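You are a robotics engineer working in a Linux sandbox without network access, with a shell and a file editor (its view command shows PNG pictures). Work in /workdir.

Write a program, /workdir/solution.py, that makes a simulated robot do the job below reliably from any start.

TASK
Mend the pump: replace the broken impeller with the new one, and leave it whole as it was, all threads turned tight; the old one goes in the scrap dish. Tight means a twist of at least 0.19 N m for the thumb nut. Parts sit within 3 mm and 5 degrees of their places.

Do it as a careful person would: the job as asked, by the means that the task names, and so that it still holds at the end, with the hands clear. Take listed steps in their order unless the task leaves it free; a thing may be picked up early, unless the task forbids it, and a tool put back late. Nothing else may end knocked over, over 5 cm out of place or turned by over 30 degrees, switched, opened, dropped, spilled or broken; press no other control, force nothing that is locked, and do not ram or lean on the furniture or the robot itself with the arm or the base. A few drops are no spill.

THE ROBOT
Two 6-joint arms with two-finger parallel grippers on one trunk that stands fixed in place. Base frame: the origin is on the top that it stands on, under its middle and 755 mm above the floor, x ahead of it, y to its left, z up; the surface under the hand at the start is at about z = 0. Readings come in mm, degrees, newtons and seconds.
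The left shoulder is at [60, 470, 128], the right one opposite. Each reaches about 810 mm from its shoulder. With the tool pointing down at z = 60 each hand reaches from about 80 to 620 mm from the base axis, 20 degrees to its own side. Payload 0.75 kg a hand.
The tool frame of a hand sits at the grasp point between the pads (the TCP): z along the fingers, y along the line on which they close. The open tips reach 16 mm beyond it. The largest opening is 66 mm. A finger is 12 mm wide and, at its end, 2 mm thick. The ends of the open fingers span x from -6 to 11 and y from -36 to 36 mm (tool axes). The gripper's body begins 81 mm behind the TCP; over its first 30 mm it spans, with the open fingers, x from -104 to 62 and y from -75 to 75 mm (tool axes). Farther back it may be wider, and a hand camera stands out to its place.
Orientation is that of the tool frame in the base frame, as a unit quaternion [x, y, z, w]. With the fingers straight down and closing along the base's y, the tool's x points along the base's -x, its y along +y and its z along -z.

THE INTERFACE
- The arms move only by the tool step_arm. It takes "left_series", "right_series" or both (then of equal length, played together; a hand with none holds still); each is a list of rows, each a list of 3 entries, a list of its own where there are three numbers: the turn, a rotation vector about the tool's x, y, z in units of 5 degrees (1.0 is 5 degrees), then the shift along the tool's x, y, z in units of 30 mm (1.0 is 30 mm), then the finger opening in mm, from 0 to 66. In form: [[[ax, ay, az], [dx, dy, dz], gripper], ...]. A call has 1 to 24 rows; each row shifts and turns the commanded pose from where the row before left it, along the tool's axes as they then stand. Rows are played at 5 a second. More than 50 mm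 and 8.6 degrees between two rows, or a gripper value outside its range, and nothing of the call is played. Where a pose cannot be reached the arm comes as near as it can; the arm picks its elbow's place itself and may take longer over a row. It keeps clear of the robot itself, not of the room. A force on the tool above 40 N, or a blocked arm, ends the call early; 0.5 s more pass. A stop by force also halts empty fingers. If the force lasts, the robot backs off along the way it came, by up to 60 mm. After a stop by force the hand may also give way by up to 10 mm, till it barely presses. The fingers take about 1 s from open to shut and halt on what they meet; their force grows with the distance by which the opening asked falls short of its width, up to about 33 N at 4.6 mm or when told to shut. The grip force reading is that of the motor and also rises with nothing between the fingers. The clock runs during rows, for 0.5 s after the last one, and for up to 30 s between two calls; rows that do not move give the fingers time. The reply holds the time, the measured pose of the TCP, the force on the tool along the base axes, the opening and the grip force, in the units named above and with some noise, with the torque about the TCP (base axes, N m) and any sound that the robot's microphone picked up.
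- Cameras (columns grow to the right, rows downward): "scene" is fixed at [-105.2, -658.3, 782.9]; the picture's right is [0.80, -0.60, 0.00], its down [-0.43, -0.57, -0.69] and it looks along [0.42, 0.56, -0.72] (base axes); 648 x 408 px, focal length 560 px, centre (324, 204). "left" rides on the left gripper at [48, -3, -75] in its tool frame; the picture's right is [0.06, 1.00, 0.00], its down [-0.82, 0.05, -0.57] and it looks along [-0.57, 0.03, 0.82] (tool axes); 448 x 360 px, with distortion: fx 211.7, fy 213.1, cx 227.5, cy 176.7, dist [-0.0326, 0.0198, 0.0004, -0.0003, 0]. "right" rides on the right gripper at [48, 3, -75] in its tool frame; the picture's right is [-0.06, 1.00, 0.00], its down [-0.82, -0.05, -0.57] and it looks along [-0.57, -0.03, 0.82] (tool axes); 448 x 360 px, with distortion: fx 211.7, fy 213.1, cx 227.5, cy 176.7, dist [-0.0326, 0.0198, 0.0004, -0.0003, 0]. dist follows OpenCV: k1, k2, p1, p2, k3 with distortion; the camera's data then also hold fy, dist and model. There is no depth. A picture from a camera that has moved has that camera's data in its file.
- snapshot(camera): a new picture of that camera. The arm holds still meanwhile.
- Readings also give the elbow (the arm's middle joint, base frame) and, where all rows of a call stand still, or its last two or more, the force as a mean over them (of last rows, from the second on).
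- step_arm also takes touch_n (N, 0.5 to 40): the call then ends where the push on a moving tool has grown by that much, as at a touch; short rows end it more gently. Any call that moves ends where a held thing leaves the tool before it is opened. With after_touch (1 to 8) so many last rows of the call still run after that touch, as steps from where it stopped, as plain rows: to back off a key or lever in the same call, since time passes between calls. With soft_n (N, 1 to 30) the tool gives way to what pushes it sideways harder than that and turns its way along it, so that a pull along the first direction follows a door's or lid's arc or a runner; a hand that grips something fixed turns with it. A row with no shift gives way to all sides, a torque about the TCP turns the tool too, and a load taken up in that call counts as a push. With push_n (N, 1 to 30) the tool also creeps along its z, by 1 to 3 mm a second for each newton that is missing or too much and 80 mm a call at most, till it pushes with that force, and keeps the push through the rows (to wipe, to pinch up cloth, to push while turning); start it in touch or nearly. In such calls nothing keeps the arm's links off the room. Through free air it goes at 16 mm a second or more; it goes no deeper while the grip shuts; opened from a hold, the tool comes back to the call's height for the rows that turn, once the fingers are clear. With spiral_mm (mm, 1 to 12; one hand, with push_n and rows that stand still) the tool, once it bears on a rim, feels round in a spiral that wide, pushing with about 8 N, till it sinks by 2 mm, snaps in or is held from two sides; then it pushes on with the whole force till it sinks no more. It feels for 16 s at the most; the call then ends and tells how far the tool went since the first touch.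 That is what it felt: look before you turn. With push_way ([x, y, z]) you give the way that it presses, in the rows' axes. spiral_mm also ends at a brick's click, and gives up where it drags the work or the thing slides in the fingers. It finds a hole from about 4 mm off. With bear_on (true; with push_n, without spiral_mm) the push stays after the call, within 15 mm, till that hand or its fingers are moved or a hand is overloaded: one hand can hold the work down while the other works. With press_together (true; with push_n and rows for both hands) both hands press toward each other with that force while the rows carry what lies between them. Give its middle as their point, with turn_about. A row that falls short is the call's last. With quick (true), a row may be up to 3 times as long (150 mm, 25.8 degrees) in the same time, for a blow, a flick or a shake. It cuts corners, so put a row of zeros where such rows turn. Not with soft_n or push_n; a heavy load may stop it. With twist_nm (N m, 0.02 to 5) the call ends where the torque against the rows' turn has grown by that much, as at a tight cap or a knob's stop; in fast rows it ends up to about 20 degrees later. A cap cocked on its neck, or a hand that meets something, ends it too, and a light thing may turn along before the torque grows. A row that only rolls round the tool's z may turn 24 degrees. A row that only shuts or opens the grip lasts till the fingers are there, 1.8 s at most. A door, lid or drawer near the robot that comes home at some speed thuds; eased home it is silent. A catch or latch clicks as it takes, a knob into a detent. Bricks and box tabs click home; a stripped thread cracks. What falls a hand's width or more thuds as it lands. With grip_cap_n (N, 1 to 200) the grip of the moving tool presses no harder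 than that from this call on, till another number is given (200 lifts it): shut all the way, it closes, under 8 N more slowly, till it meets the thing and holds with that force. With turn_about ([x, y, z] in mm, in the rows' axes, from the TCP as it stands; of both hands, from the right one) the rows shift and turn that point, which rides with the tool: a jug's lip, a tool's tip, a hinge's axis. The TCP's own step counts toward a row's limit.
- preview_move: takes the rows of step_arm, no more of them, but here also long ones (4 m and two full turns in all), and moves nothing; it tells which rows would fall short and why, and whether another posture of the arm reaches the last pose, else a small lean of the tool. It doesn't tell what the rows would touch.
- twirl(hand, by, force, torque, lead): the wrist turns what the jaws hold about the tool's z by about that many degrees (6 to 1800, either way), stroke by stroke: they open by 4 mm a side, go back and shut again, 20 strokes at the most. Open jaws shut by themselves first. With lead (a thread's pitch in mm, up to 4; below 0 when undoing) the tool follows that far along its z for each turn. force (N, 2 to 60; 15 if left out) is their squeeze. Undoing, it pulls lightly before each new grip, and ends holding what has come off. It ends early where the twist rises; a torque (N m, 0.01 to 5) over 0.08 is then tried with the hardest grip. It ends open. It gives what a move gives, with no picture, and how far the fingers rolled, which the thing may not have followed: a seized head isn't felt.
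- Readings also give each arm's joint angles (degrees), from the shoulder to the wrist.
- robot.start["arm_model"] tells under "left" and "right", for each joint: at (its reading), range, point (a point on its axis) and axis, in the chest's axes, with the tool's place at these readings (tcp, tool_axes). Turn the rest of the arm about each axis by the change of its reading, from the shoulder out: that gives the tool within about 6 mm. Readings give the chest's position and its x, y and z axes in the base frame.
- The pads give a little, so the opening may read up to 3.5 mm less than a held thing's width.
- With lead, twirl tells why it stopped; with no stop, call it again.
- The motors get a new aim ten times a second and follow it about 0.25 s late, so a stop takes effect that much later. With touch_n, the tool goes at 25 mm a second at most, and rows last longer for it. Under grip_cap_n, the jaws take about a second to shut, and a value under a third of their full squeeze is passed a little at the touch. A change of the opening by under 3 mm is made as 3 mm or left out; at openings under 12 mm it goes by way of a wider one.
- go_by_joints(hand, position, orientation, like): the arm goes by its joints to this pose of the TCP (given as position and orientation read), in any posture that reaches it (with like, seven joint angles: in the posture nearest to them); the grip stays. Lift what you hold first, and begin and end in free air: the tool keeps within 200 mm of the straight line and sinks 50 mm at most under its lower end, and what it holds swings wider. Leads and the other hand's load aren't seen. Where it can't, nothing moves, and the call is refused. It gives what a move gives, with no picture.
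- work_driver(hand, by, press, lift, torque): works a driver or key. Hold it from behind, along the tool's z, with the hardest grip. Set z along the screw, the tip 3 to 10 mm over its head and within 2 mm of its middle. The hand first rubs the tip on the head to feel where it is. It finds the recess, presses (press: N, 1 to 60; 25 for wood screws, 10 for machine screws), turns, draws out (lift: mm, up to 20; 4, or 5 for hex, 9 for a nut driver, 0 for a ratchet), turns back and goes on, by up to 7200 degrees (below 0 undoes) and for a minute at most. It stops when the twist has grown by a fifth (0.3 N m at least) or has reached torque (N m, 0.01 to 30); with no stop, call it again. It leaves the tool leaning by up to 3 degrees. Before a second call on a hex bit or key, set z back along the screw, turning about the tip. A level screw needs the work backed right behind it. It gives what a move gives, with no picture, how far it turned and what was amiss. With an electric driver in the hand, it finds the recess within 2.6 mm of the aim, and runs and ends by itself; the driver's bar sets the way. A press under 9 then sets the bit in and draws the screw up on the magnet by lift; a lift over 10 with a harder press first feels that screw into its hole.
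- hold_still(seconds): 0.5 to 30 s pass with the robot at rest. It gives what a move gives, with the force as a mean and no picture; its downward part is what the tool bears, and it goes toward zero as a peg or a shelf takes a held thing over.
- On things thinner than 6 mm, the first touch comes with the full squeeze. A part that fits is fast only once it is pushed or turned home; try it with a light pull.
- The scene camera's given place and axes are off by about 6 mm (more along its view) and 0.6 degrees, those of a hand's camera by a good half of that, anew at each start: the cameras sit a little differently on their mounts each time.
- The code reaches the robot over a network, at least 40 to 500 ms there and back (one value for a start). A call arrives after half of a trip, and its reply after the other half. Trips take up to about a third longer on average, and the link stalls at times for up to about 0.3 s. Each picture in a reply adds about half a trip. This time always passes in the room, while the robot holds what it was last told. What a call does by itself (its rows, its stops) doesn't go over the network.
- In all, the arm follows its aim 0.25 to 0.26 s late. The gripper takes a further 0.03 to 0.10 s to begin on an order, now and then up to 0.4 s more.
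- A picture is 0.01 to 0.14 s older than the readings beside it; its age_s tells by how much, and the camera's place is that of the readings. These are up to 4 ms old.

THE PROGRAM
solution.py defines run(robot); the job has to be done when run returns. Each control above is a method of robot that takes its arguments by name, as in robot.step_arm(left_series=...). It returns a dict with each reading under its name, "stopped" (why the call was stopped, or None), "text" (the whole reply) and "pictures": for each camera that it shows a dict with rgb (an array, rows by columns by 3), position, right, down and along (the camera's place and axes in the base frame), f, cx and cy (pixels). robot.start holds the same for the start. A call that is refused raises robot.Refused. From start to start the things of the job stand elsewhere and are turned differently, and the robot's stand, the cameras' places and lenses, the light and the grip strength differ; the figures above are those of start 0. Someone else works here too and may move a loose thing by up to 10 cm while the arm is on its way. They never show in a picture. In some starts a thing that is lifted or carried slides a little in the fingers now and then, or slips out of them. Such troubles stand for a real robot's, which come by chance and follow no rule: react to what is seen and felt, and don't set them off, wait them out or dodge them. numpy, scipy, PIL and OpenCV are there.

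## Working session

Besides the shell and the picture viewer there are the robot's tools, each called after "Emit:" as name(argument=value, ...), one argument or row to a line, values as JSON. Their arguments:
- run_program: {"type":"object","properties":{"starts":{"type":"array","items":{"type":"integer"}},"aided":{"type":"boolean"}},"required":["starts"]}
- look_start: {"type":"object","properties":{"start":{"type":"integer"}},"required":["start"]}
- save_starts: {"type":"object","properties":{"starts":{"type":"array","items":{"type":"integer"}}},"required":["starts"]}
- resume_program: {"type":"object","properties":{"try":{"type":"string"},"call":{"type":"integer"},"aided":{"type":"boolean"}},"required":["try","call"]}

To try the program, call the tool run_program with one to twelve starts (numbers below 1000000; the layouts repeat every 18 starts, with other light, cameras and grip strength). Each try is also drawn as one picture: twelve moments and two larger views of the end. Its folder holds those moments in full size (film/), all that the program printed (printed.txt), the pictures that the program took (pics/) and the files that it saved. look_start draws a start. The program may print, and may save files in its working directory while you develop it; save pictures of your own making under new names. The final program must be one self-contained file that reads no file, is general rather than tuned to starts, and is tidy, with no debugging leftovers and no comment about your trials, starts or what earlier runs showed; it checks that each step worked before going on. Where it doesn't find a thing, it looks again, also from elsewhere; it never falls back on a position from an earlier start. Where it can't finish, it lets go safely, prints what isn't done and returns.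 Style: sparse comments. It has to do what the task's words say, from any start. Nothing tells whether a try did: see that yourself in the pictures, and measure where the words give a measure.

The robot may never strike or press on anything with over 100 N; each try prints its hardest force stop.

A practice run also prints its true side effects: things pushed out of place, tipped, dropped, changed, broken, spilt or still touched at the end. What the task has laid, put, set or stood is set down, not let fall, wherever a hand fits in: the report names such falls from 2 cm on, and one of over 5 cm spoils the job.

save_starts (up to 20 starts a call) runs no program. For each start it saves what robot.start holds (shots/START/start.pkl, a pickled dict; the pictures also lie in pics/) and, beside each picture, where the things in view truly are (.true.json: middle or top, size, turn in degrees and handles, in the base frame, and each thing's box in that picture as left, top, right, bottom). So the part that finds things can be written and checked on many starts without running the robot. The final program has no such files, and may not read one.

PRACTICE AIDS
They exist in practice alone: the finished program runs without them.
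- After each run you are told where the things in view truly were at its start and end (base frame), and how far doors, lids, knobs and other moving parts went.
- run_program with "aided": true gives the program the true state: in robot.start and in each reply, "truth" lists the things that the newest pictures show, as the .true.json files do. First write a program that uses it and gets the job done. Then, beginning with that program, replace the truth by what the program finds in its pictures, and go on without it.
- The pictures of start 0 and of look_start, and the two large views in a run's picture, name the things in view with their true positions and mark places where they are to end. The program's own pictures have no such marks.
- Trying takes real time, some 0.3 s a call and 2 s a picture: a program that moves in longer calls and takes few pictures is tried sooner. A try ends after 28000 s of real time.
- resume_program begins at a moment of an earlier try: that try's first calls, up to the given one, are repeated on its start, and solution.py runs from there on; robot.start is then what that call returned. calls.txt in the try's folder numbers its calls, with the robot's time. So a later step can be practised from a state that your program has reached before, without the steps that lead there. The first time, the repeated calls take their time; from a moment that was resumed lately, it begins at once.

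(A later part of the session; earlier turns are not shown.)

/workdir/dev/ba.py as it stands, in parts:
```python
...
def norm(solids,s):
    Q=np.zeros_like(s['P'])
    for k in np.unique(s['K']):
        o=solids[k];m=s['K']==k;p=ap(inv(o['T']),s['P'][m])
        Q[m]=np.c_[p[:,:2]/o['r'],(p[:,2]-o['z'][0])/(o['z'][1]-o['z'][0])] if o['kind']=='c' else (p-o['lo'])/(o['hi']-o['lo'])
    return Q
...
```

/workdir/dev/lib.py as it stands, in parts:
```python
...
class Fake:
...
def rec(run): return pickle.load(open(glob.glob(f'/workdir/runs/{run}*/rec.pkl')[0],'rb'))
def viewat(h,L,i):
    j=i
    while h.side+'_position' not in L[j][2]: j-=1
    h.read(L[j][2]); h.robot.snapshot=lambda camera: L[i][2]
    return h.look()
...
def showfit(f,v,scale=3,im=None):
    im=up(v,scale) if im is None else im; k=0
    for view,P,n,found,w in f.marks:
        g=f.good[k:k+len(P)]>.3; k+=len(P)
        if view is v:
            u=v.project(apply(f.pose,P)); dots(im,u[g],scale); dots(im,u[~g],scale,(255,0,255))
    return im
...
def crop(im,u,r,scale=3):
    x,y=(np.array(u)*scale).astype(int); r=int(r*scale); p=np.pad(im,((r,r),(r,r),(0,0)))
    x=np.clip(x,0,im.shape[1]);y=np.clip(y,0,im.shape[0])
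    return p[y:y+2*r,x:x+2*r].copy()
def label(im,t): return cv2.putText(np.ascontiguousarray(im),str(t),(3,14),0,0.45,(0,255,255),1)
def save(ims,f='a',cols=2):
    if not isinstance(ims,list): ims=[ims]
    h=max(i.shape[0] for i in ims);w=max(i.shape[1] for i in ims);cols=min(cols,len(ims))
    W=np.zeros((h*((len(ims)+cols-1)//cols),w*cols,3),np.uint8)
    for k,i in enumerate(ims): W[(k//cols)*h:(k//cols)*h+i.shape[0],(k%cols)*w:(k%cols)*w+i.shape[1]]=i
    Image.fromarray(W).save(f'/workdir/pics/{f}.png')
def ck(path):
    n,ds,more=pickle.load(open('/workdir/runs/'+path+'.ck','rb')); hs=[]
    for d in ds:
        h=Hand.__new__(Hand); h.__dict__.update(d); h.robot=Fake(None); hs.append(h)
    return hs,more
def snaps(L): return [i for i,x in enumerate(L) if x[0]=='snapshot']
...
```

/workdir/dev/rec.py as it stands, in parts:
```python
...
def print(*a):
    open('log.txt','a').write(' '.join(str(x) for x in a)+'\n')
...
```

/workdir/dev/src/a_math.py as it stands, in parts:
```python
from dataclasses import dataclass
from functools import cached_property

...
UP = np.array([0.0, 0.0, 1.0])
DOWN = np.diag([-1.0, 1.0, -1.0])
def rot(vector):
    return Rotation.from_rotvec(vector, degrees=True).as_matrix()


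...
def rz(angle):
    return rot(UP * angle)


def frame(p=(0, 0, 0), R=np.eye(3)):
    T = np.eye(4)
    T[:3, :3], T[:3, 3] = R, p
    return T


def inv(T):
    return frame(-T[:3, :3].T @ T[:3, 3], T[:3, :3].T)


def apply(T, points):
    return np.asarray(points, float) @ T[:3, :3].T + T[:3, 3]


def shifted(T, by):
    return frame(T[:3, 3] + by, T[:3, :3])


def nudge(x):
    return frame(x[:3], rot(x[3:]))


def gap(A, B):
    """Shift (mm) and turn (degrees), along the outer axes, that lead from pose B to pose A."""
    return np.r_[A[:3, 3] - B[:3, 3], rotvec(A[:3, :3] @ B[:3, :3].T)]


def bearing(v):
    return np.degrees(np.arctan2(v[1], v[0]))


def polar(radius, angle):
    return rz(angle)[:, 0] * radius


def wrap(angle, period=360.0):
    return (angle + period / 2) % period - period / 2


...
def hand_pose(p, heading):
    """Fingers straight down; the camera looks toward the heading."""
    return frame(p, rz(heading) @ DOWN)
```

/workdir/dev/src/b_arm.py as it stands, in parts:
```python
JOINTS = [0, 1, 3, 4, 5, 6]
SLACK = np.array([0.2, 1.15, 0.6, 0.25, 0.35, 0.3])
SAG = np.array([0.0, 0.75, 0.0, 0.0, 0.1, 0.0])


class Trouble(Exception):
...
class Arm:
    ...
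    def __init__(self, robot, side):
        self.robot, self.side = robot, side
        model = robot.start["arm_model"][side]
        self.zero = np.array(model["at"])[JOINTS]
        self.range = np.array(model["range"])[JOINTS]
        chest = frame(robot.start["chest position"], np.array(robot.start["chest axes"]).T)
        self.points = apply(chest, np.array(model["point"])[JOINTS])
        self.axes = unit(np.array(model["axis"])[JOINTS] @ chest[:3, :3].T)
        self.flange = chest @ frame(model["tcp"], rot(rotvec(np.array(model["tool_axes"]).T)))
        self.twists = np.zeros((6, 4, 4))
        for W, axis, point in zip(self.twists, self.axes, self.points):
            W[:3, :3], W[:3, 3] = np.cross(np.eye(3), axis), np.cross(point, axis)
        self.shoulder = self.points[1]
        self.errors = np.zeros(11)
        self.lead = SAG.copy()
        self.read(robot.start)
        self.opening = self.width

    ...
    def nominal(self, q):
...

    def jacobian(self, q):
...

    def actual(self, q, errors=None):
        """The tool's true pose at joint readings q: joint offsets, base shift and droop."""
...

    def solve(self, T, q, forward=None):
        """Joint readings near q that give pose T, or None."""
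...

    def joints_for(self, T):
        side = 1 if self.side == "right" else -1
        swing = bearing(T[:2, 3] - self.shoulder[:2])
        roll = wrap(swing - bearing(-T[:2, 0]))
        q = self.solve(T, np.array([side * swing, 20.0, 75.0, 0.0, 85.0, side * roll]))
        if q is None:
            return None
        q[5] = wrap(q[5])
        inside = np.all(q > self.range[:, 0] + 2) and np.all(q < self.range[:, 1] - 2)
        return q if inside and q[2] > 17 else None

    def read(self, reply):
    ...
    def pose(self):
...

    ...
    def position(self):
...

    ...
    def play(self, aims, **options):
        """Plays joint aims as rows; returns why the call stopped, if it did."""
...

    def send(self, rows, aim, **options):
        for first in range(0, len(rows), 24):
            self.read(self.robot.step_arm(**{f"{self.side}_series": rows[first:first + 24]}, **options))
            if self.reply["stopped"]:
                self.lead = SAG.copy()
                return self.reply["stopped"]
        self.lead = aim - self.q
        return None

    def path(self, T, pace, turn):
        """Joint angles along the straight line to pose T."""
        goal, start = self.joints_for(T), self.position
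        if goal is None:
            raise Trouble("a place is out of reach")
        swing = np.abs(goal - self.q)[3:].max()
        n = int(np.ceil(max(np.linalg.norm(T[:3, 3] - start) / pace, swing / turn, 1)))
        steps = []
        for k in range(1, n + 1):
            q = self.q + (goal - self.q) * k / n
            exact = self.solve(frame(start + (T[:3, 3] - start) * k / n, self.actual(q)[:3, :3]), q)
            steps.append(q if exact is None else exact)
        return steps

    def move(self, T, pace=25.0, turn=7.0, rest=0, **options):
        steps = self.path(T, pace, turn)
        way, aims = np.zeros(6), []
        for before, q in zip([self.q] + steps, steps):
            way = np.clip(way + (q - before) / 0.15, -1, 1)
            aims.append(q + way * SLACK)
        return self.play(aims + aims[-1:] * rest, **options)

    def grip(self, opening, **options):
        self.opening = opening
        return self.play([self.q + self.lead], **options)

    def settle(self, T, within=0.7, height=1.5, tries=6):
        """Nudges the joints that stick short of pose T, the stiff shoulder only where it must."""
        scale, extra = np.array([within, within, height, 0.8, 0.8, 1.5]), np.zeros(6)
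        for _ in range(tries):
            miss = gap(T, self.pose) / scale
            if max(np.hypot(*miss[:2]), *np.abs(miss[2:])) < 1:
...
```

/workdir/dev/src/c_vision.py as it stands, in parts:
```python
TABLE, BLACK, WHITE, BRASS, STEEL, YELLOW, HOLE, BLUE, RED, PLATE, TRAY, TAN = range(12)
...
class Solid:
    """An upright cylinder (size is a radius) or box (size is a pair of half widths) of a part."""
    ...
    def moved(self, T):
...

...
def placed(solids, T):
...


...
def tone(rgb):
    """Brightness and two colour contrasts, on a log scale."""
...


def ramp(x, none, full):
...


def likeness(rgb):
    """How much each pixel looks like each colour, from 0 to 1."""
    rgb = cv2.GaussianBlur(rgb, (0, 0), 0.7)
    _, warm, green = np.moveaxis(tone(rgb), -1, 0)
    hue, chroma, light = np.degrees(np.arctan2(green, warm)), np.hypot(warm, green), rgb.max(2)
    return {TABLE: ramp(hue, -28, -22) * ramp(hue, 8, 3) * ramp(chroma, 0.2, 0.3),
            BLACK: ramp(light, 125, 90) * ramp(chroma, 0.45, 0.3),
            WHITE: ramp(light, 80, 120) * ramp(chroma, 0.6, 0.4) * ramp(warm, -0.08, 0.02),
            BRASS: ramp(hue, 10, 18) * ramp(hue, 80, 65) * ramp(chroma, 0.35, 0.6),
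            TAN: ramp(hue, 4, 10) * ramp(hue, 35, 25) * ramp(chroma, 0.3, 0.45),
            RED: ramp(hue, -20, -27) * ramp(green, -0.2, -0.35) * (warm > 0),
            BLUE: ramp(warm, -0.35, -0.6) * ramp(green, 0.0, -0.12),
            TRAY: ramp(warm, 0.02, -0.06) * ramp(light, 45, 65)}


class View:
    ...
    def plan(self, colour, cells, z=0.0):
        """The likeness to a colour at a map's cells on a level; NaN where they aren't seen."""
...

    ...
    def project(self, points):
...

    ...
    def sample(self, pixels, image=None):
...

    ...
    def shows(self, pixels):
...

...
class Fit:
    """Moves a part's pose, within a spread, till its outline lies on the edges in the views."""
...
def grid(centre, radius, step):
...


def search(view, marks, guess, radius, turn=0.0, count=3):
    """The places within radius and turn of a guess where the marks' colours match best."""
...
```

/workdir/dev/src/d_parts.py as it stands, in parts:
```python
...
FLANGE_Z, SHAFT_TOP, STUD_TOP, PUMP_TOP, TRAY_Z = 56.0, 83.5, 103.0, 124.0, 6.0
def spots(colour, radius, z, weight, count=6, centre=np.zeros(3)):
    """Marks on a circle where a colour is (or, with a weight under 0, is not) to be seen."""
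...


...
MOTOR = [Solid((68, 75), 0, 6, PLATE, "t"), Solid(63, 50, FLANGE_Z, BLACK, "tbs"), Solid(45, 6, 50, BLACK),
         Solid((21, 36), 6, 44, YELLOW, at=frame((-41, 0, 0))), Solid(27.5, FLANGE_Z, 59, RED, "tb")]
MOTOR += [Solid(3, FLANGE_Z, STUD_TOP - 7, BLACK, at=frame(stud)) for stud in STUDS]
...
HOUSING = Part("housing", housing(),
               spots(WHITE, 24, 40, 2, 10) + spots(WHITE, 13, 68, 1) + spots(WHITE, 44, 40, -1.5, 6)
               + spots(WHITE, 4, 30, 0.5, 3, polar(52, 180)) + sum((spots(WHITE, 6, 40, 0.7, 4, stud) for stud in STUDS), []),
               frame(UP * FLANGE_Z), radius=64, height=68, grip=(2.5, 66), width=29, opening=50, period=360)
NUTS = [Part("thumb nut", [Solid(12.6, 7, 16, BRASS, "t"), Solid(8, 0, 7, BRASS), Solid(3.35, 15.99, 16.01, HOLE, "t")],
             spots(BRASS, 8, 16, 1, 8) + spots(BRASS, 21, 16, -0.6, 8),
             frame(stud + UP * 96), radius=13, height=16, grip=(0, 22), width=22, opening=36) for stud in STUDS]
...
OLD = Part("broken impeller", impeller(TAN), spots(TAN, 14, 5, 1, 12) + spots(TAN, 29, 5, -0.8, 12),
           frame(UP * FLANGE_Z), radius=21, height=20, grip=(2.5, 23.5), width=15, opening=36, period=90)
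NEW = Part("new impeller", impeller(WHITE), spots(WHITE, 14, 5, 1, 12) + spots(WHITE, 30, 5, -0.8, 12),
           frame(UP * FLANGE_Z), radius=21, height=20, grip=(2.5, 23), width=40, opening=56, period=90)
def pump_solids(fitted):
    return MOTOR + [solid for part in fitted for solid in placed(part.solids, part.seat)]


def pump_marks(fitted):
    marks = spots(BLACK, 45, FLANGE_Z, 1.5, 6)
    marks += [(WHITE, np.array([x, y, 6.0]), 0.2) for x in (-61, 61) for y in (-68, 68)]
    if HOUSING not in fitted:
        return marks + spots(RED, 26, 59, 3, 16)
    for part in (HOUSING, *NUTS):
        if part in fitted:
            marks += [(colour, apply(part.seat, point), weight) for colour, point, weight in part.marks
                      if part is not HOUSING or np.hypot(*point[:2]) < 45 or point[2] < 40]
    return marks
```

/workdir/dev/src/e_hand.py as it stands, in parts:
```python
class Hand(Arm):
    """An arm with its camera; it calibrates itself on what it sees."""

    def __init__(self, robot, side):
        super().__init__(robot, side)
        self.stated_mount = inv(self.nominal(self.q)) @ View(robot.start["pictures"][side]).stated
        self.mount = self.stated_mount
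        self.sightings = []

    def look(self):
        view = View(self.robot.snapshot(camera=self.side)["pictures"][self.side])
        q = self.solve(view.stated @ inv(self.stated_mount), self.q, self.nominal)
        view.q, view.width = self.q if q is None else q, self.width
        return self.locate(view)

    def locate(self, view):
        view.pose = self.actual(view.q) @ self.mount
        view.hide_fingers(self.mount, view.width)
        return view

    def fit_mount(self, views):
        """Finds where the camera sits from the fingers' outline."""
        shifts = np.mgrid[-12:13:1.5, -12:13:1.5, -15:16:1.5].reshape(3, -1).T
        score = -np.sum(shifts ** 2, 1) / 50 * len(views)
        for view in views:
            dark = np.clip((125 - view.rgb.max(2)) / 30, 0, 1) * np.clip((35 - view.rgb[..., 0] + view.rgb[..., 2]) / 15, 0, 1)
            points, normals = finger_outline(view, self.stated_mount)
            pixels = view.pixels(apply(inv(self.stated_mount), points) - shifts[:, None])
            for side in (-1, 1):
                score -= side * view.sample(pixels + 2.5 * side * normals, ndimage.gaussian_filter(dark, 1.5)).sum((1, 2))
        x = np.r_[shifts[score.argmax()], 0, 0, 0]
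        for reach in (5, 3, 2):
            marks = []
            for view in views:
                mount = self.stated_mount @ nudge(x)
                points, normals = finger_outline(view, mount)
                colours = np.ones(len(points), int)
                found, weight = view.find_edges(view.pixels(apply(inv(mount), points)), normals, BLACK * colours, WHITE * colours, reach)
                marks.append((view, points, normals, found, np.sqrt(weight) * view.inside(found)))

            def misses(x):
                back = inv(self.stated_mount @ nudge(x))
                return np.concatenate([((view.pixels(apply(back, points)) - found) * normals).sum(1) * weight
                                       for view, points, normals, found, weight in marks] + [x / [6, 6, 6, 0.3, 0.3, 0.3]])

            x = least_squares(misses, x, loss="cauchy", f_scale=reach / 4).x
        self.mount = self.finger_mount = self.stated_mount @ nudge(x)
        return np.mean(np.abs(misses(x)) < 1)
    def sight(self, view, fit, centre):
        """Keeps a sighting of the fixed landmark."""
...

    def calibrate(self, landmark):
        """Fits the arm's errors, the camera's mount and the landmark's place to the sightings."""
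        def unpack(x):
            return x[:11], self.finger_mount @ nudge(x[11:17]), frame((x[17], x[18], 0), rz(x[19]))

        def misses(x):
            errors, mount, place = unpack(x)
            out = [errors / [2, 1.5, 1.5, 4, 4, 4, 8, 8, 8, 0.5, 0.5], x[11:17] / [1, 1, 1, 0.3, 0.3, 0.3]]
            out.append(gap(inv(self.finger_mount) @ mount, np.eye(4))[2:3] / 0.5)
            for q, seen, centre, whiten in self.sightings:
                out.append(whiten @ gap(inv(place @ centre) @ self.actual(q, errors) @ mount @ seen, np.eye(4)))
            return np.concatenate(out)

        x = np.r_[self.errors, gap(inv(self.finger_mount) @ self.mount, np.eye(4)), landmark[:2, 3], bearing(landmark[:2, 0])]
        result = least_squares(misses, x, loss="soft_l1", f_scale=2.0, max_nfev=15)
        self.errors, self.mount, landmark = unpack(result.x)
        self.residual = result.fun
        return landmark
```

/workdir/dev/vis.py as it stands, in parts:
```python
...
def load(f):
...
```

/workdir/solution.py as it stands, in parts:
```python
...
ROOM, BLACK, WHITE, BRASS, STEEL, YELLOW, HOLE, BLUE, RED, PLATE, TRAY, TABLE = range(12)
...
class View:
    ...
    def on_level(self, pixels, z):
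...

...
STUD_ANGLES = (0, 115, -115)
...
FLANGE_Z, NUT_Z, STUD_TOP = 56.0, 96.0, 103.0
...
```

View /workdir/pics/a.png

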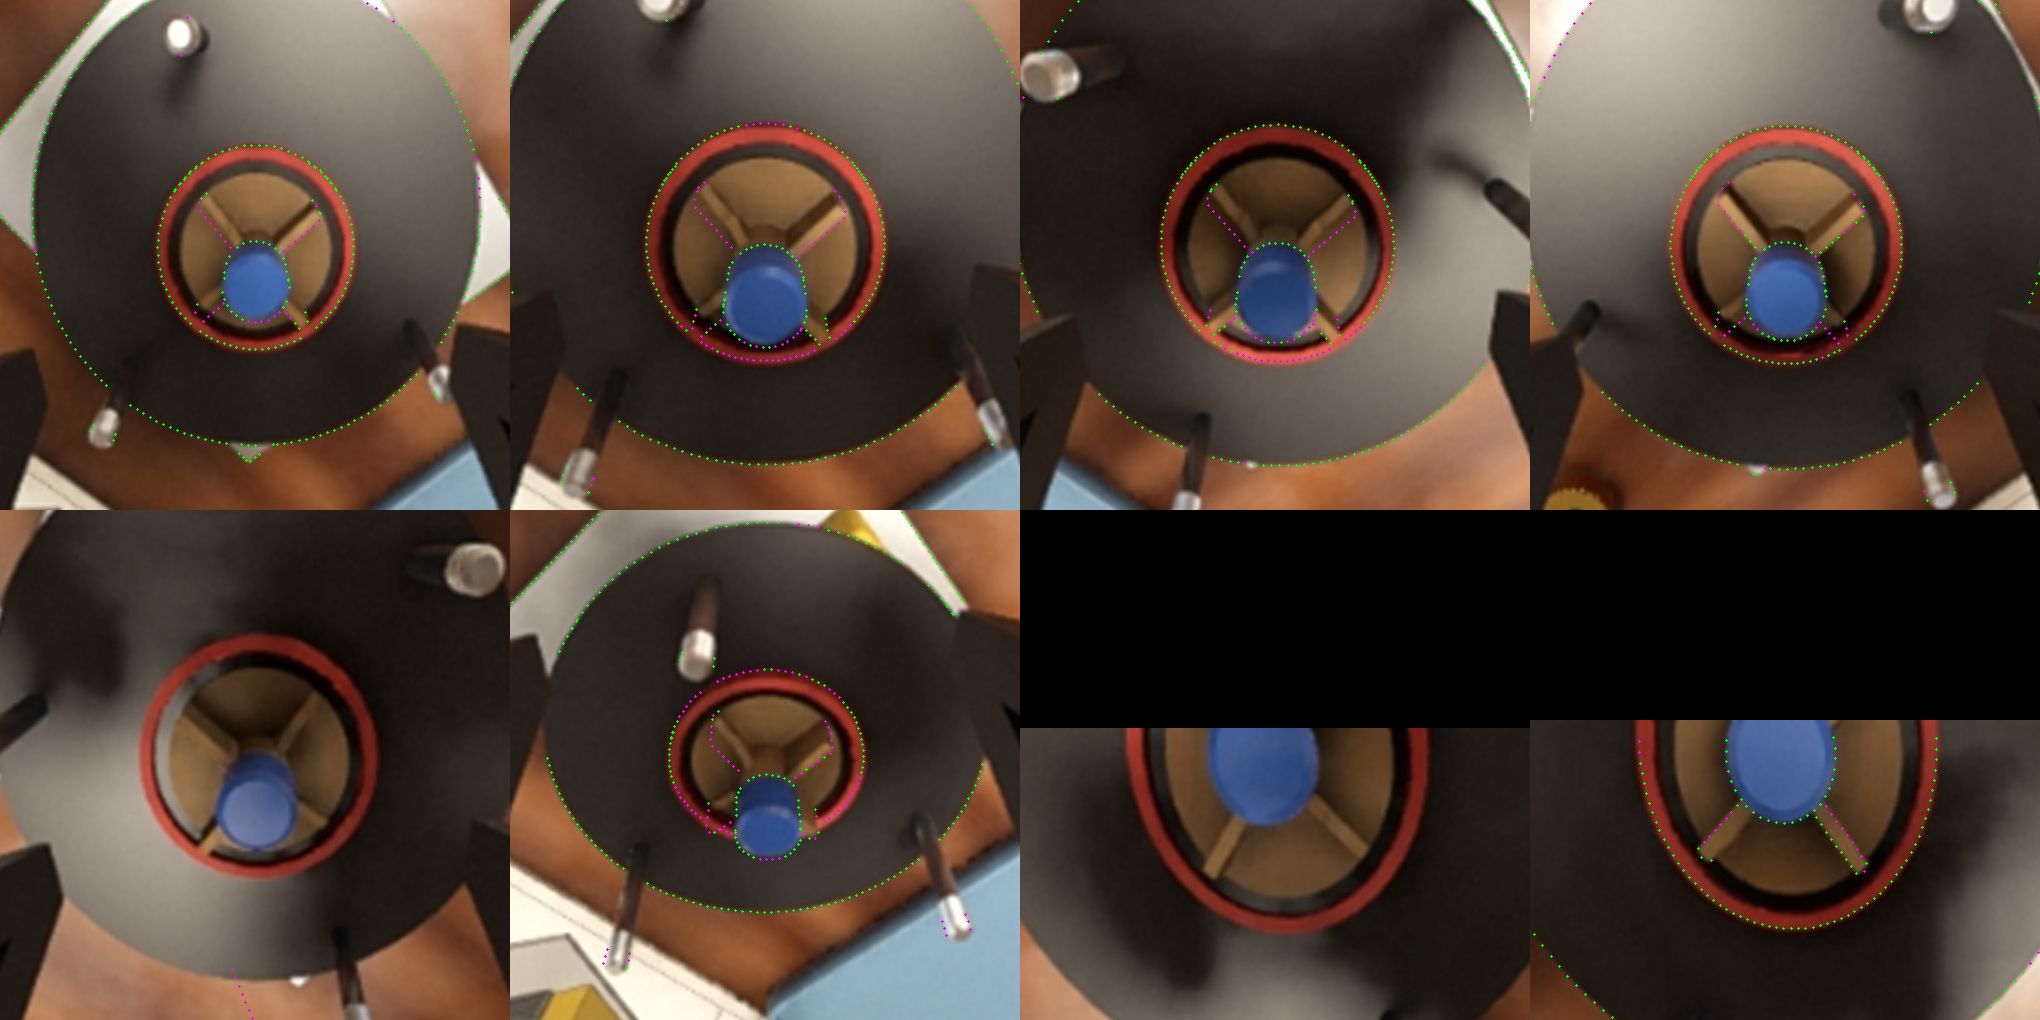

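```bash
cd /workdir/dev; python3 - <<'EOF'
s=open('src/d_parts.py').read()
s=s.replace("return marks + spots(RED, 26, 59, 3, 16)","return marks + spots(RED, 26, 59, 4, 16) + spots(RED, 15, 59, -2) + spots(RED, 38, 59, -2)")
s=s.replace("return MOTOR + [solid for part in fitted for solid in placed(part.solids, part.seat)]","return MOTOR + [solid.moved(part.seat) for part in fitted for solid in part.solids if solid.round or part is HOUSING]")
s=s.replace("Solid(27.5, FLANGE_Z, 59, RED","Solid(27.5, FLANGE_Z, 58.6, RED")
s+='''

def align_vanes(view, pose):
    """Turns an impeller's pose to where its vanes show as ridges."""
    angles = np.arange(0.0, 360.0, 1.5)
    turns = np.array([rz(angle) for angle in angles])
    strips = np.array([[[r, side, 16.5] for r in np.arange(10.0, 20.0)] for side in (-2.6, 0.0, 2.6)])
    pixels = view.project(apply(pose, np.einsum("aij,skj->aski", turns, strips)))
    before, on, after = np.moveaxis(tone(view.sample(pixels))[..., 0], 1, 0)
    ridge = np.clip(2 * on - before - after, -0.1, 0.1) * view.shows(pixels[:, 1])
    score = ndimage.gaussian_filter1d(ridge.sum(1).reshape(4, -1).sum(0), 1.5, mode="wrap")
    return pose @ frame(R=rz(wrap(angles[score.argmax()], 90)))
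'''
open('src/d_parts.py','w').write(s)
s=open('src/c_vision.py').read()
s=s.replace("BLACK: ramp(light, 125, 90)","BLACK: ramp(light, 180, 110)")
open('src/c_vision.py','w').write(s)
EOF
cat > t21.py <<'EOF'
from lib import *
import time
ALL=[HOUSING,*NUTS]
for s in (0,2,3,7):
    L=rec(f'009_start{s}'); h=Hand(Fake(L[0][2]),'right'); S=snaps(L); t=[t for t in L[0][2]['truth'] if 'motor' in t['name']][0]; P=frame([*t['centre'][:2],0],rz(t['yaw']+90))
    for i in S[:6]:
        v=viewat(h,L,i); t0=time.time(); c=search(v,pump_marks(ALL),frame([300,-200,0]),300,180); t1=time.time()
        fs=[Fit([v],pump_solids(ALL),x[1],[15,15,15,4,4,5],reaches=(10,8,5,3,2,2)) for x in c]
        print(s,i,round(t1-t0,1),round(time.time()-t1,1),[(round(x[0],2),round(f.count),float(f.score.round(2)),gap(f.pose,P)[[0,1,5]].round().tolist()) for x,f in zip(c,fs)][:2])
(h,),m=ck('010_start7/seen'); P=m['P']; L=rec('010'); S=snaps(L); ims=[]
for i in S[-10:-3]:
    v=viewat(h,L,i)
    c=search(v,NUTS[0].marks,frame([400,-280,0]),150,0,4); fs=[Fit([v],NUTS[0].solids,x[1],[4,4,1,.3,.3,.1],reaches=(5,3,2,2)) for x in c]
    print(i,'nut',[(round(x[0],2),round(f.count),float(f.score.round(2)),f.pose[:3,3].round(1).tolist()) for x,f in zip(c,fs) if x[0]>.4])
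    c=search(v,HOUSING.marks,frame([400,-380,0]),150,180,2); fs=[Fit([v],HOUSING.solids,x[1],[4,4,1,.3,.3,5]) for x in c]
    print(i,'hou',[(round(x[0],2),round(f.count),float(f.score.round(2)),f.pose[:3,3].round(1).tolist(),round(bearing(f.pose[:2,0]),1)) for x,f in zip(c,fs) if x[0]>.4])
    print('   old yaw',bearing((inv(P)@align_vanes(v,P@OLD.seat))[:2,0]).round(1))
(h,),m=ck('013_start7/l'); L=rec('013'); S=snaps(L)
for i in S:
    v=viewat(h,L,i); c=search(v,NEW.marks,frame([300,130,6]),200,0,2); fs=[Fit([v],[s for s in NEW.solids if s.round],x[1],[4,4,10,1,1,.1],backdrop=TRAY) for x in c]
    T=align_vanes(v,fs[0].pose); f=Fit([v],NEW.solids,T,[4,4,10,2,2,5],backdrop=TRAY,reaches=(3,2,2))
    print(i,'new',[(round(x[0],2),round(f.count),float(f.score.round(2)),f.pose[:3,3].round(1).tolist()) for x,f in zip(c,fs) if x[0]>.4],round(bearing(T[:2,0]),1),round(bearing(f.pose[:2,0]),1),round(f.count),f.score.round(2),f.pose[:3,3])
    ims.append(crop(showfit(f,v,4),v.project(f.pose[:3,3]),50,4))
save(ims[2:],cols=5)
EOF
python3 t21.py
```

```text
212 nut [(0.91, 29, 0.79, [421.0, -310.2, 0.3])]
212 hou [(0.77, 14, 0.1, [544.6, -418.3, -0.8], np.float64(36.7)), (0.77, 14, 0.1, [545.3, -441.9, -0.5], np.float64(-45.3))]
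   old yaw 0.0
215 nut [(0.99, 33, 0.99, [421.1, -309.9, 0.1]), (0.96, 26, 0.89, [446.4, -259.1, 0.1]), (0.79, 20, 1.0, [399.0, -260.4, 0.1])]
215 hou [(0.86, 237, 0.98, [420.8, -421.0, 1.0], np.float64(-6.0)), (0.79, 181, 0.78, [420.8, -421.1, 0.8], np.float64(-121.0))]
   old yaw 0.0
218 nut [(0.92, 28, 1.0, [446.4, -259.8, 0.1])]
218 hou [(0.57, 13, 0.11, [525.9, -226.4, -0.2], np.float64(-123.1)), (0.55, 16, 0.15, [534.1, -232.9, 0.9], np.float64(110.3))]
   old yaw -3.0
220 nut [(0.9, 31, 1.0, [446.1, -259.7, 0.3])]
220 hou [(0.42, 5, 0.1, [496.8, -252.4, 0.4], np.float64(-166.1)), (0.42, 8, 0.14, [513.2, -256.3, 0.3], np.float64(96.4))]
   old yaw -1.5
222 nut []
222 hou []
   old yaw 36.0
225 nut [(0.98, 27, 0.98, [446.1, -259.3, -0.0]), (0.92, 20, 0.85, [420.4, -309.9, -0.0]), (0.83, 22, 1.0, [398.9, -260.5, 0.0])]
225 hou [(0.75, 19, 0.2, [548.3, -300.0, 0.1], np.float64(-86.8)), (0.73, 10, 0.1, [551.8, -315.1, -0.1], np.float64(148.7))]
   old yaw 3.0
228 nut [(0.94, 29, 0.95, [446.3, -259.9, 0.2])]
228 hou [(0.46, 11, 0.08, [251.2, -231.1, 0.1], np.float64(-33.8)), (0.41, 10, 0.08, [252.4, -230.8, -0.0], np.float64(35.0))]
   old yaw 4.5
2 new [(0.88, 19, 0.76, [285.5, 174.3, 4.1]), (0.45, 3, 0.1, [257.6, 325.7, 12.9])] 27.0 26.5 22 0.71 [285.67 172.77   2.04]
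5 new [(0.96, 56, 0.96, [301.0, 145.6, 7.5]), (0.66, 4, 0.18, [421.4, -53.5, 10.9])] 27.0 26.1 56 0.95 [301.14 145.5    6.68]
7 new [(0.96, 56, 0.96, [301.0, 145.6, 7.6]), (0.81, 5, 0.24, [311.3, -49.0, 17.7])] 27.0 26.5 56 0.95 [301.27 145.49   6.36]
9 new [(0.83, 54, 0.89, [297.0, 142.7, 6.7]), (0.75, 4, 0.18, [414.0, -56.6, 5.2])] 25.5 26.2 67 0.98 [297.16 142.61   5.98]
11 new [(0.99, 65, 0.88, [294.2, 141.6, 6.7]), (0.44, 8, 0.1, [287.7, 133.3, 10.2])] 25.5 25.9 85 0.99 [294.43 141.81   5.75]
14 new [(0.83, 58, 0.82, [294.4, 141.1, 5.5]), (0.66, 1, 0.04, [142.0, 37.9, 6.2])] 25.5 25.7 68 0.88 [294.36 141.07   5.19]
16 new [(0.9, 66, 0.88, [294.2, 141.1, 5.9]), (0.8, 2, 0.09, [405.3, -61.2, 2.9])] 25.5 26.2 85 0.96 [294.48 140.84   5.09]
18 new [(0.93, 50, 0.8, [292.9, 140.7, 6.4]), (0.8, 1, 0.06, [405.8, -60.4, -2.0])] 25.5 25.3 72 0.97 [293.49 140.03   5.08]
20 new [(0.91, 36, 0.77, [291.7, 139.5, 6.9]), (0.8, 1, 0.07, [405.8, -63.4, -2.6])] 25.5 25.7 57 0.97 [292.61 138.38   5.19]
22 new [(0.95, 100, 0.95, [292.6, 140.8, 6.3]), (0.74, 3, 0.1, [135.7, 156.0, 4.0])] 25.5 25.5 111 0.97 [292.64 140.85   6.1 ]
25 new [(0.78, 71, 0.92, [293.8, 141.0, 5.8]), (0.61, 1, 0.03, [141.9, 160.8, 6.4])] 25.5 25.9 79 0.91 [293.73 140.99   5.68]
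```

View /workdir/pics/a.png

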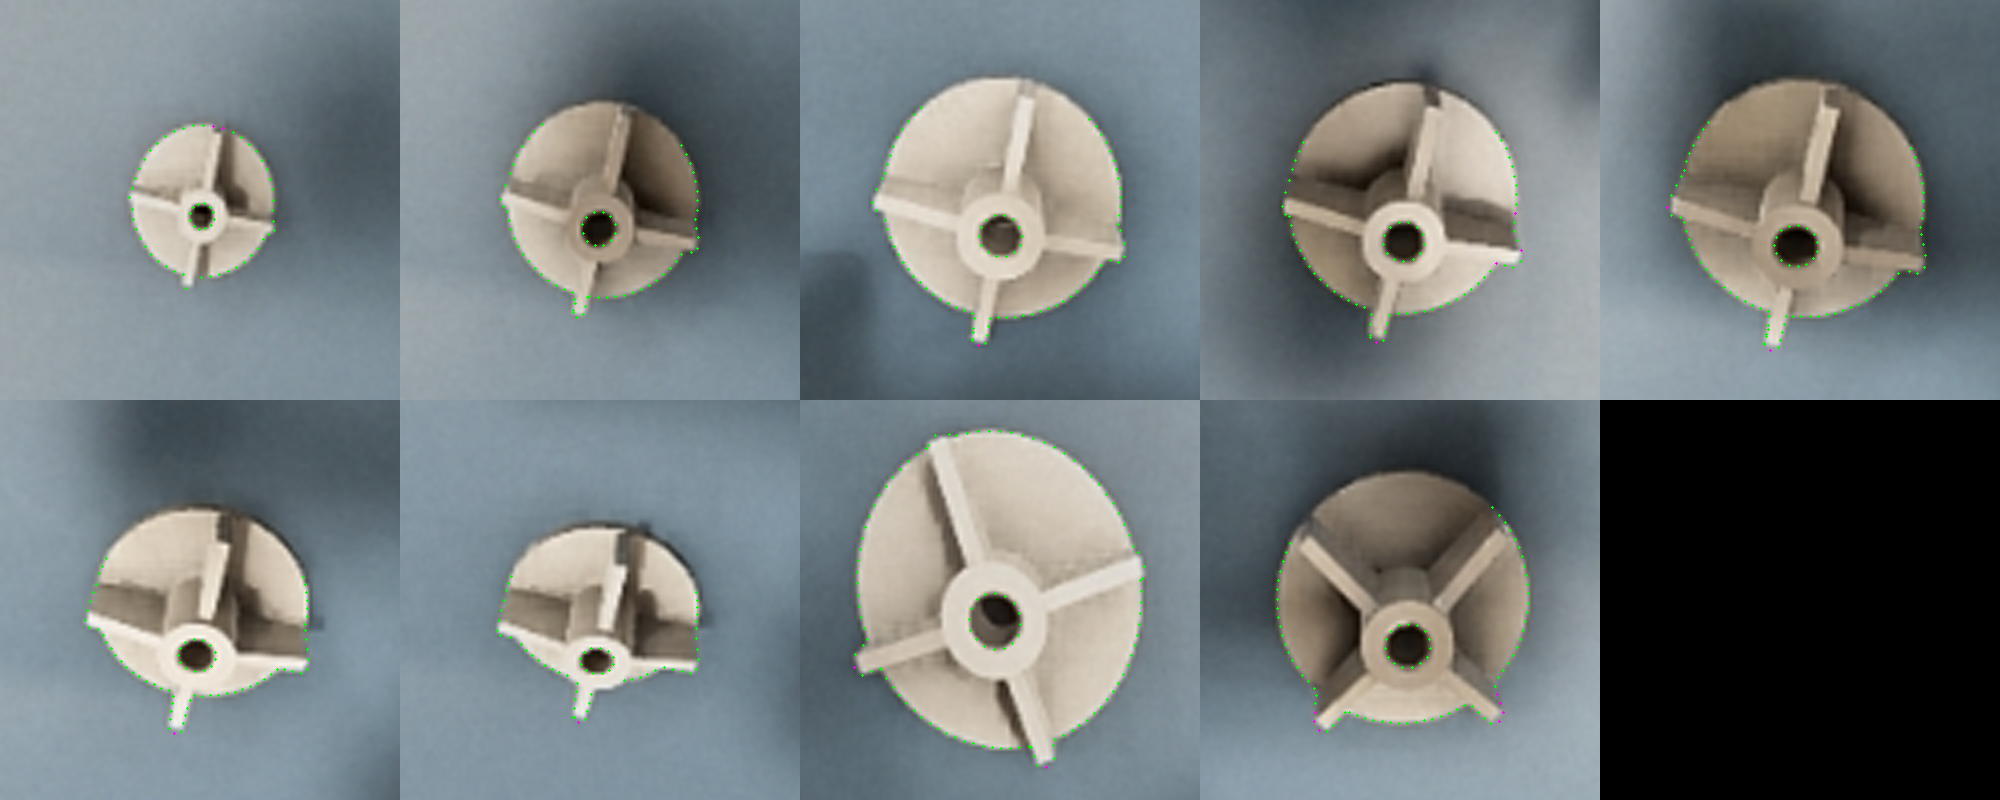

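```bash
cd /workdir/dev; python3 - <<'EOF'
s=open('src/b_arm.py').read()
s=s.replace('''SLACK = np.array([0.2, 1.15, 0.6, 0.25, 0.35, 0.3])
SAG = np.array([0.0, 0.75, 0.0, 0.0, 0.1, 0.0])
''','''# Degrees that a joint's aim must lead it by: to move at all, to keep moving, and to bear its weight.
STICK = np.array([0.08, 1.05, 0.5, 0.12, 0.15, 0.15])
SLACK = np.array([0.15, 1.2, 0.55, 0.22, 0.3, 0.25])
SAG = np.array([0.0, 0.6, 0.4, 0.0, 0.03, 0.0])
''')
a=s.index('    def send(self'); 
s=s[:a]+'''    def send(self, rows, aim, **options):
        for first in range(0, len(rows), 24):
            self.read(self.robot.step_arm(**{f"{self.side}_series": rows[first:first + 24]}, **options))
            if self.reply["stopped"] or "push_n" in options:
                self.lead, self.adrift = SAG.copy(), True
                note(self, "STOP", self.reply["stopped"])  #D
                return self.reply["stopped"]
        self.lead = aim - self.q
        return None

    def path(self, T, pace, turn, over):
        """Joint angles along the line to pose T, raised to the heights that over gives."""
        goal, start = self.joints_for(T), self.position
        if goal is None:
            raise Trouble("a place is out of reach")
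        swing = np.abs(goal - self.q)[3:].max()
        n = int(np.ceil(max(np.linalg.norm(T[:3, 3] - start) / pace, swing / turn, 1)))
        line, rough = np.linspace(start, T[:3, 3], n + 1), np.linspace(self.q, goal, n + 1)
        if over:
            line[:, 2] = over(line)
        steps = [self.solve(frame(p, self.actual(q)[:3, :3]), q) for p, q in zip(line, rough)]
        steps = [q if exact is None else exact for exact, q in zip(steps, rough)]
        rise = [steps[0]] * 3 if line[0, 2] > start[2] + 3 else []
        drop = [steps[-1], goal] if line[-1, 2] > T[2, 3] + 0.1 else []
        return rise + steps[1:] + drop

    def move(self, T, pace=25.0, turn=7.5, rest=1, over=None):
        steps = self.path(T, pace, turn, over)
        way, aims = np.zeros(6), []
        for before, q in zip([self.q] + steps, steps):
            way = np.clip(way + (q - before) / 0.15, -1, 1)
            aims.append(q + way * SLACK)
        return self.play(aims + aims[-1:] * rest)

    def rise(self, by, pace=10.0):
        return self.move(shifted(self.pose, UP * by), pace)

    def grip(self, opening):
        self.opening = opening
        self.play([self.q + self.lead])

    def relax(self):
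        self.play([self.q])

    def settle(self, T, within=0.7, height=1.5, tries=8):
        """Nudges the joints that stick short of pose T, the stiff ones only where it must."""
        scale, extra = np.array([within, within, height, 1.0, 1.0, 1.0]), np.zeros(6)
        for k in range(tries):
            miss = gap(T, self.pose) / scale
            if max(np.hypot(*miss[:2]), *np.abs(miss[2:])) < 1:
                break
            stiff = 0.5 if np.abs(miss[2:5]).max() > 1 else 30.0
            cost = np.diag([3.0, stiff, stiff, 0.7, 0.7, 0.3])
            step = np.linalg.lstsq(np.vstack([self.jacobian(self.q) / scale[:, None], cost]), np.r_[miss, np.zeros(6)])[0]
            way, before = np.clip(step / 0.08, -1, 1), self.q
            extra *= extra * way > 0
            self.play([self.q + 1.1 * step + way * STICK + extra] * 2)
            extra += 0.25 * way * SLACK * (way * (self.q - before) < 0.4 * np.abs(step))
        note(self, "settled", k, gap(T, self.pose))  #D

    def nodded(self, q, down):
        """The joints with the shoulder alone turned so that the tool sinks this far."""
        return q - np.eye(6)[1] * down / self.jacobian(q)[2, 1]

    def dip(self, z):
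        """Lowers the tool to this height by the shoulder alone, which keeps it from straying sideways."""
        start, down = self.q + np.eye(6)[1] * SLACK[1], self.position[2] - z
        self.play([self.nodded(start, part) for part in np.linspace(0, down, max(int(down / 1.5), 0) + 2)] + [self.nodded(start, down)])

    def sink(self, T, beyond=12.0):
        """Lowers the tool to pose T and on till it stalls; returns how high above T that is."""
        for depth in np.arange(-4.0 if self.position[2] > T[2, 3] + 8 else 0.0, beyond + 1, 4.0):
            before = self.position[2]
            self.move(shifted(T, -UP * depth), pace=5.0 if depth < 0 else 2.0)
            note(self, "sink", depth, gap(self.pose, T))  #D
            if before - self.position[2] < 1.5 and self.position[2] > T[2, 3] - depth + 2.5:
                break
        return self.position[2] - T[2, 3]

    def roll(self, angle, step=23.5, **options):
        """Turns the last joint alone, to this reading."""
        aim = self.q + self.lead
        n = int(abs(angle - aim[5]) / step) + 1
        rows = [[[0, 0, float(angle - aim[5]) / n / 5], [0, 0, 0], float(self.opening)]] * n
        return self.send(rows, np.r_[aim[:5], angle], **options)

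    def reset(self):
        """In free air, commands the pose as it is read, so that the command is known again."""
        q, T = self.q, self.nominal(self.q)
        self.read(self.robot.go_by_joints(hand=self.side, position=T[:3, 3].tolist(),
                                          orientation=Rotation.from_matrix(T[:3, :3]).as_quat().tolist()))
        self.lead, self.adrift = q + SAG - self.q, False
'''
s=s.replace("self.lead = SAG.copy()\n        self.read(robot.start)","self.lead, self.adrift = SAG.copy(), True\n        self.read(robot.start)")
s=s.replace('''    def joints_for(self, T):
        side = 1 if self.side == "right" else -1
        swing = bearing(T[:2, 3] - self.shoulder[:2])
        roll = wrap(swing - bearing(-T[:2, 0]))
        q = self.solve(T, np.array([side * swing, 20.0, 75.0, 0.0, 85.0, side * roll]))
''','''    def swing(self, point):
        return bearing(point[:2] - self.shoulder[:2])

    def joints_for(self, T):
        side, swing = 1 if self.side == "right" else -1, self.swing(T[:3, 3])
        roll = wrap(swing - bearing(T[:2, 1]) + 90)
        q = self.solve(T, np.array([side * swing, 20.0, 75.0, 0.0, 85.0, side * roll]))
''')
open('src/b_arm.py','w').write(s)

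s=open('src/e_hand.py').read()
s=s.replace('''class Hand(Arm):
    """An arm with its camera; it calibrates itself on what it sees."""
''','''class Slip(Trouble):
    pass


class Hand(Arm):
    """An arm with its camera and its load; it calibrates itself on what it sees."""
''')
s=s.replace('''        self.sightings = []

''','''        self.sightings = []
        self.load, self.held = None, None

    def send(self, rows, aim, **options):
        stopped = super().send(rows, aim, **options)
        if self.load and self.width < 0.5 * self.load.width:
            raise Slip(f"the {self.load.name} slipped out")
        return stopped

    def load_solids(self):
        return placed(self.load.solids, self.pose @ self.held) if self.load else []

    def grip_pose(self, part, pose, heading):
        ahead, height = part.grip
        return hand_pose(pose[:3, 3] + polar(ahead, heading) + UP * height, heading)

    def take(self, part, pose):
        """Shuts on a part that stands at this pose; the pads centre it and set it square."""
        if not part.period:
            pose = frame(pose[:3, 3], rz(self.heading))
        held = inv(self.pose) @ pose
        self.grip(0)
        note(self, "take", part.name, held[:3, 3])  #D
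        if not part.width - 5 < self.width < part.width + 6:
            self.grip(part.opening)
            return False
        upright = np.degrees(np.arctan2(held[1, 2], -held[2, 2]))
        self.load, self.held = part, frame(held[:3, 3] * [1, 0, 1], rot((-upright, 0, 0)) @ held[:3, :3])
        return True

    def release(self, opening):
        self.load = None
        self.grip(opening)

    def check_load(self, view, around):
        """Measures where the load sits between the fingers."""
        part, tool = self.load, self.actual(view.q)
        yaw = 3.0 if part.period else 0.01
        fit = Fit([view], part.solids, tool @ self.held, (1, 0.5, 0.1, 0.1, 0.3, yaw), around, reaches=(4, 3, 2, 2))
        free = Fit([view], part.solids, tool @ self.held, (4, 1, 4, 1, 5, yaw), around)
        note(self, "in hand", *[(round(f.count), round(f.score, 2), gap(inv(tool) @ f.pose, self.held)) for f in (fit, free)])  #D
        if free.count > 1.2 * fit.count:
            fit = free
        if fit.score > 0.4:
            self.held = inv(tool) @ fit.pose

''')
s=s.replace("        self.residual = result.fun\n","        self.residual = result.fun  #D\n")
s=s.replace('''    def calibrate(self, landmark):
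        """Fits the arm's errors, the camera's mount and the landmark's place to the sightings."""
        def unpack(x):
            return x[:11], self.finger_mount @ nudge(x[11:17]), frame((x[17], x[18], 0), rz(x[19]))
''','''    def calibrate(self, landmark, level):
        """Fits the arm's errors, the camera's mount and the landmark's place to the sightings."""
        def unpack(x):
            return x[:11], self.finger_mount @ nudge(x[11:17]), frame((x[17], x[18], level), rz(x[19]))
''')
open('src/e_hand.py','w').write(s)
EOF
cat > src/f_job.py <<'EOF'
RESTING, SURVEY_Z, PUMP_VIEW_Z = (280.0, 260.0), 220.0, 165.0
STROKE, TIGHT, LEAN = 170.0, 0.3, 50.0
UPRIGHT, LOOSE = (4, 4, 1, 0.2, 0.2, 4), (15, 15, 15, 4, 4, 5)
OFFSETS = [np.zeros(3)] * 2 + [polar(1.0, a) for a in (0, 180, 90, 270)] + [polar(1.8, 45 + 135 * k) for k in range(8)]


def best(fits, least):
    return max((fit for fit in fits if fit.score > 0.5 and fit.count > least), key=lambda fit: fit.count, default=None)


def distance(A, B):
    return np.linalg.norm(A[:2, 3] - B[:2, 3])


class Job:
    def __init__(self, robot):
        self.right, self.left = Hand(robot, "right"), Hand(robot, "left")
        self.pump, self.dish = None, None
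        self.fitted = [OLD, CAP, HOUSING, *NUTS]
        self.lying = {}
        self.surveys = {self.right: [], self.left: []}

    def steps(self):
        return ([("find the pump", self.prepare_right), ("find the new impeller", self.prepare_left)]
                + [("take a thumb nut off", partial(self.remove_nut, nut)) for nut in NUTS]
                + [("take the housing off", self.remove_housing), ("take the shaft cap off", self.remove_cap),
                   ("put the broken impeller in the scrap dish", self.scrap_impeller),
                   ("bring the new impeller within reach", self.relay_impeller),
                   ("fit the new impeller", self.fit_impeller), ("fit the shaft cap", self.fit_cap),
                   ("fit the housing", self.fit_housing)]
                + [("turn a thumb nut tight", partial(self.fit_nut, nut)) for nut in NUTS])

    # Getting about

    def obstacles(self):
        """Places, radii and heights of what stands on the table."""
        things = [(pose[:2, 3], part.radius, pose[2, 3] + part.height) for part, pose in self.lying.items()]
        if self.pump is not None:
            things.append((self.pump[:2, 3], 70, PUMP_TOP if HOUSING in self.fitted else STUD_TOP))
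        return things

    def travel(self, hand, T):
        """Goes to pose T, as low as the things on the way allow."""
        below = max(18.0, hand.held[2, 3] if hand.load else 0.0)
        beside = max(45.0, hand.load.radius if hand.load else 0.0) + 25

        def over(line):
            z = np.full(len(line), 45 + below)
            for place, radius, top in self.obstacles():
                near = np.linalg.norm(line[:, :2] - place, axis=1) < radius + beside
                z[near] = np.maximum(z[near], top + below + 16)
            z[[0, -1]] = np.maximum(z, line[:, 2])[[0, -1]]
            for i, j in combinations(range(len(z)), 2):
                z[i:j + 1] = np.maximum(z[i:j + 1], np.linspace(z[i], z[j], j - i + 1))
            return z

        if hand.adrift:
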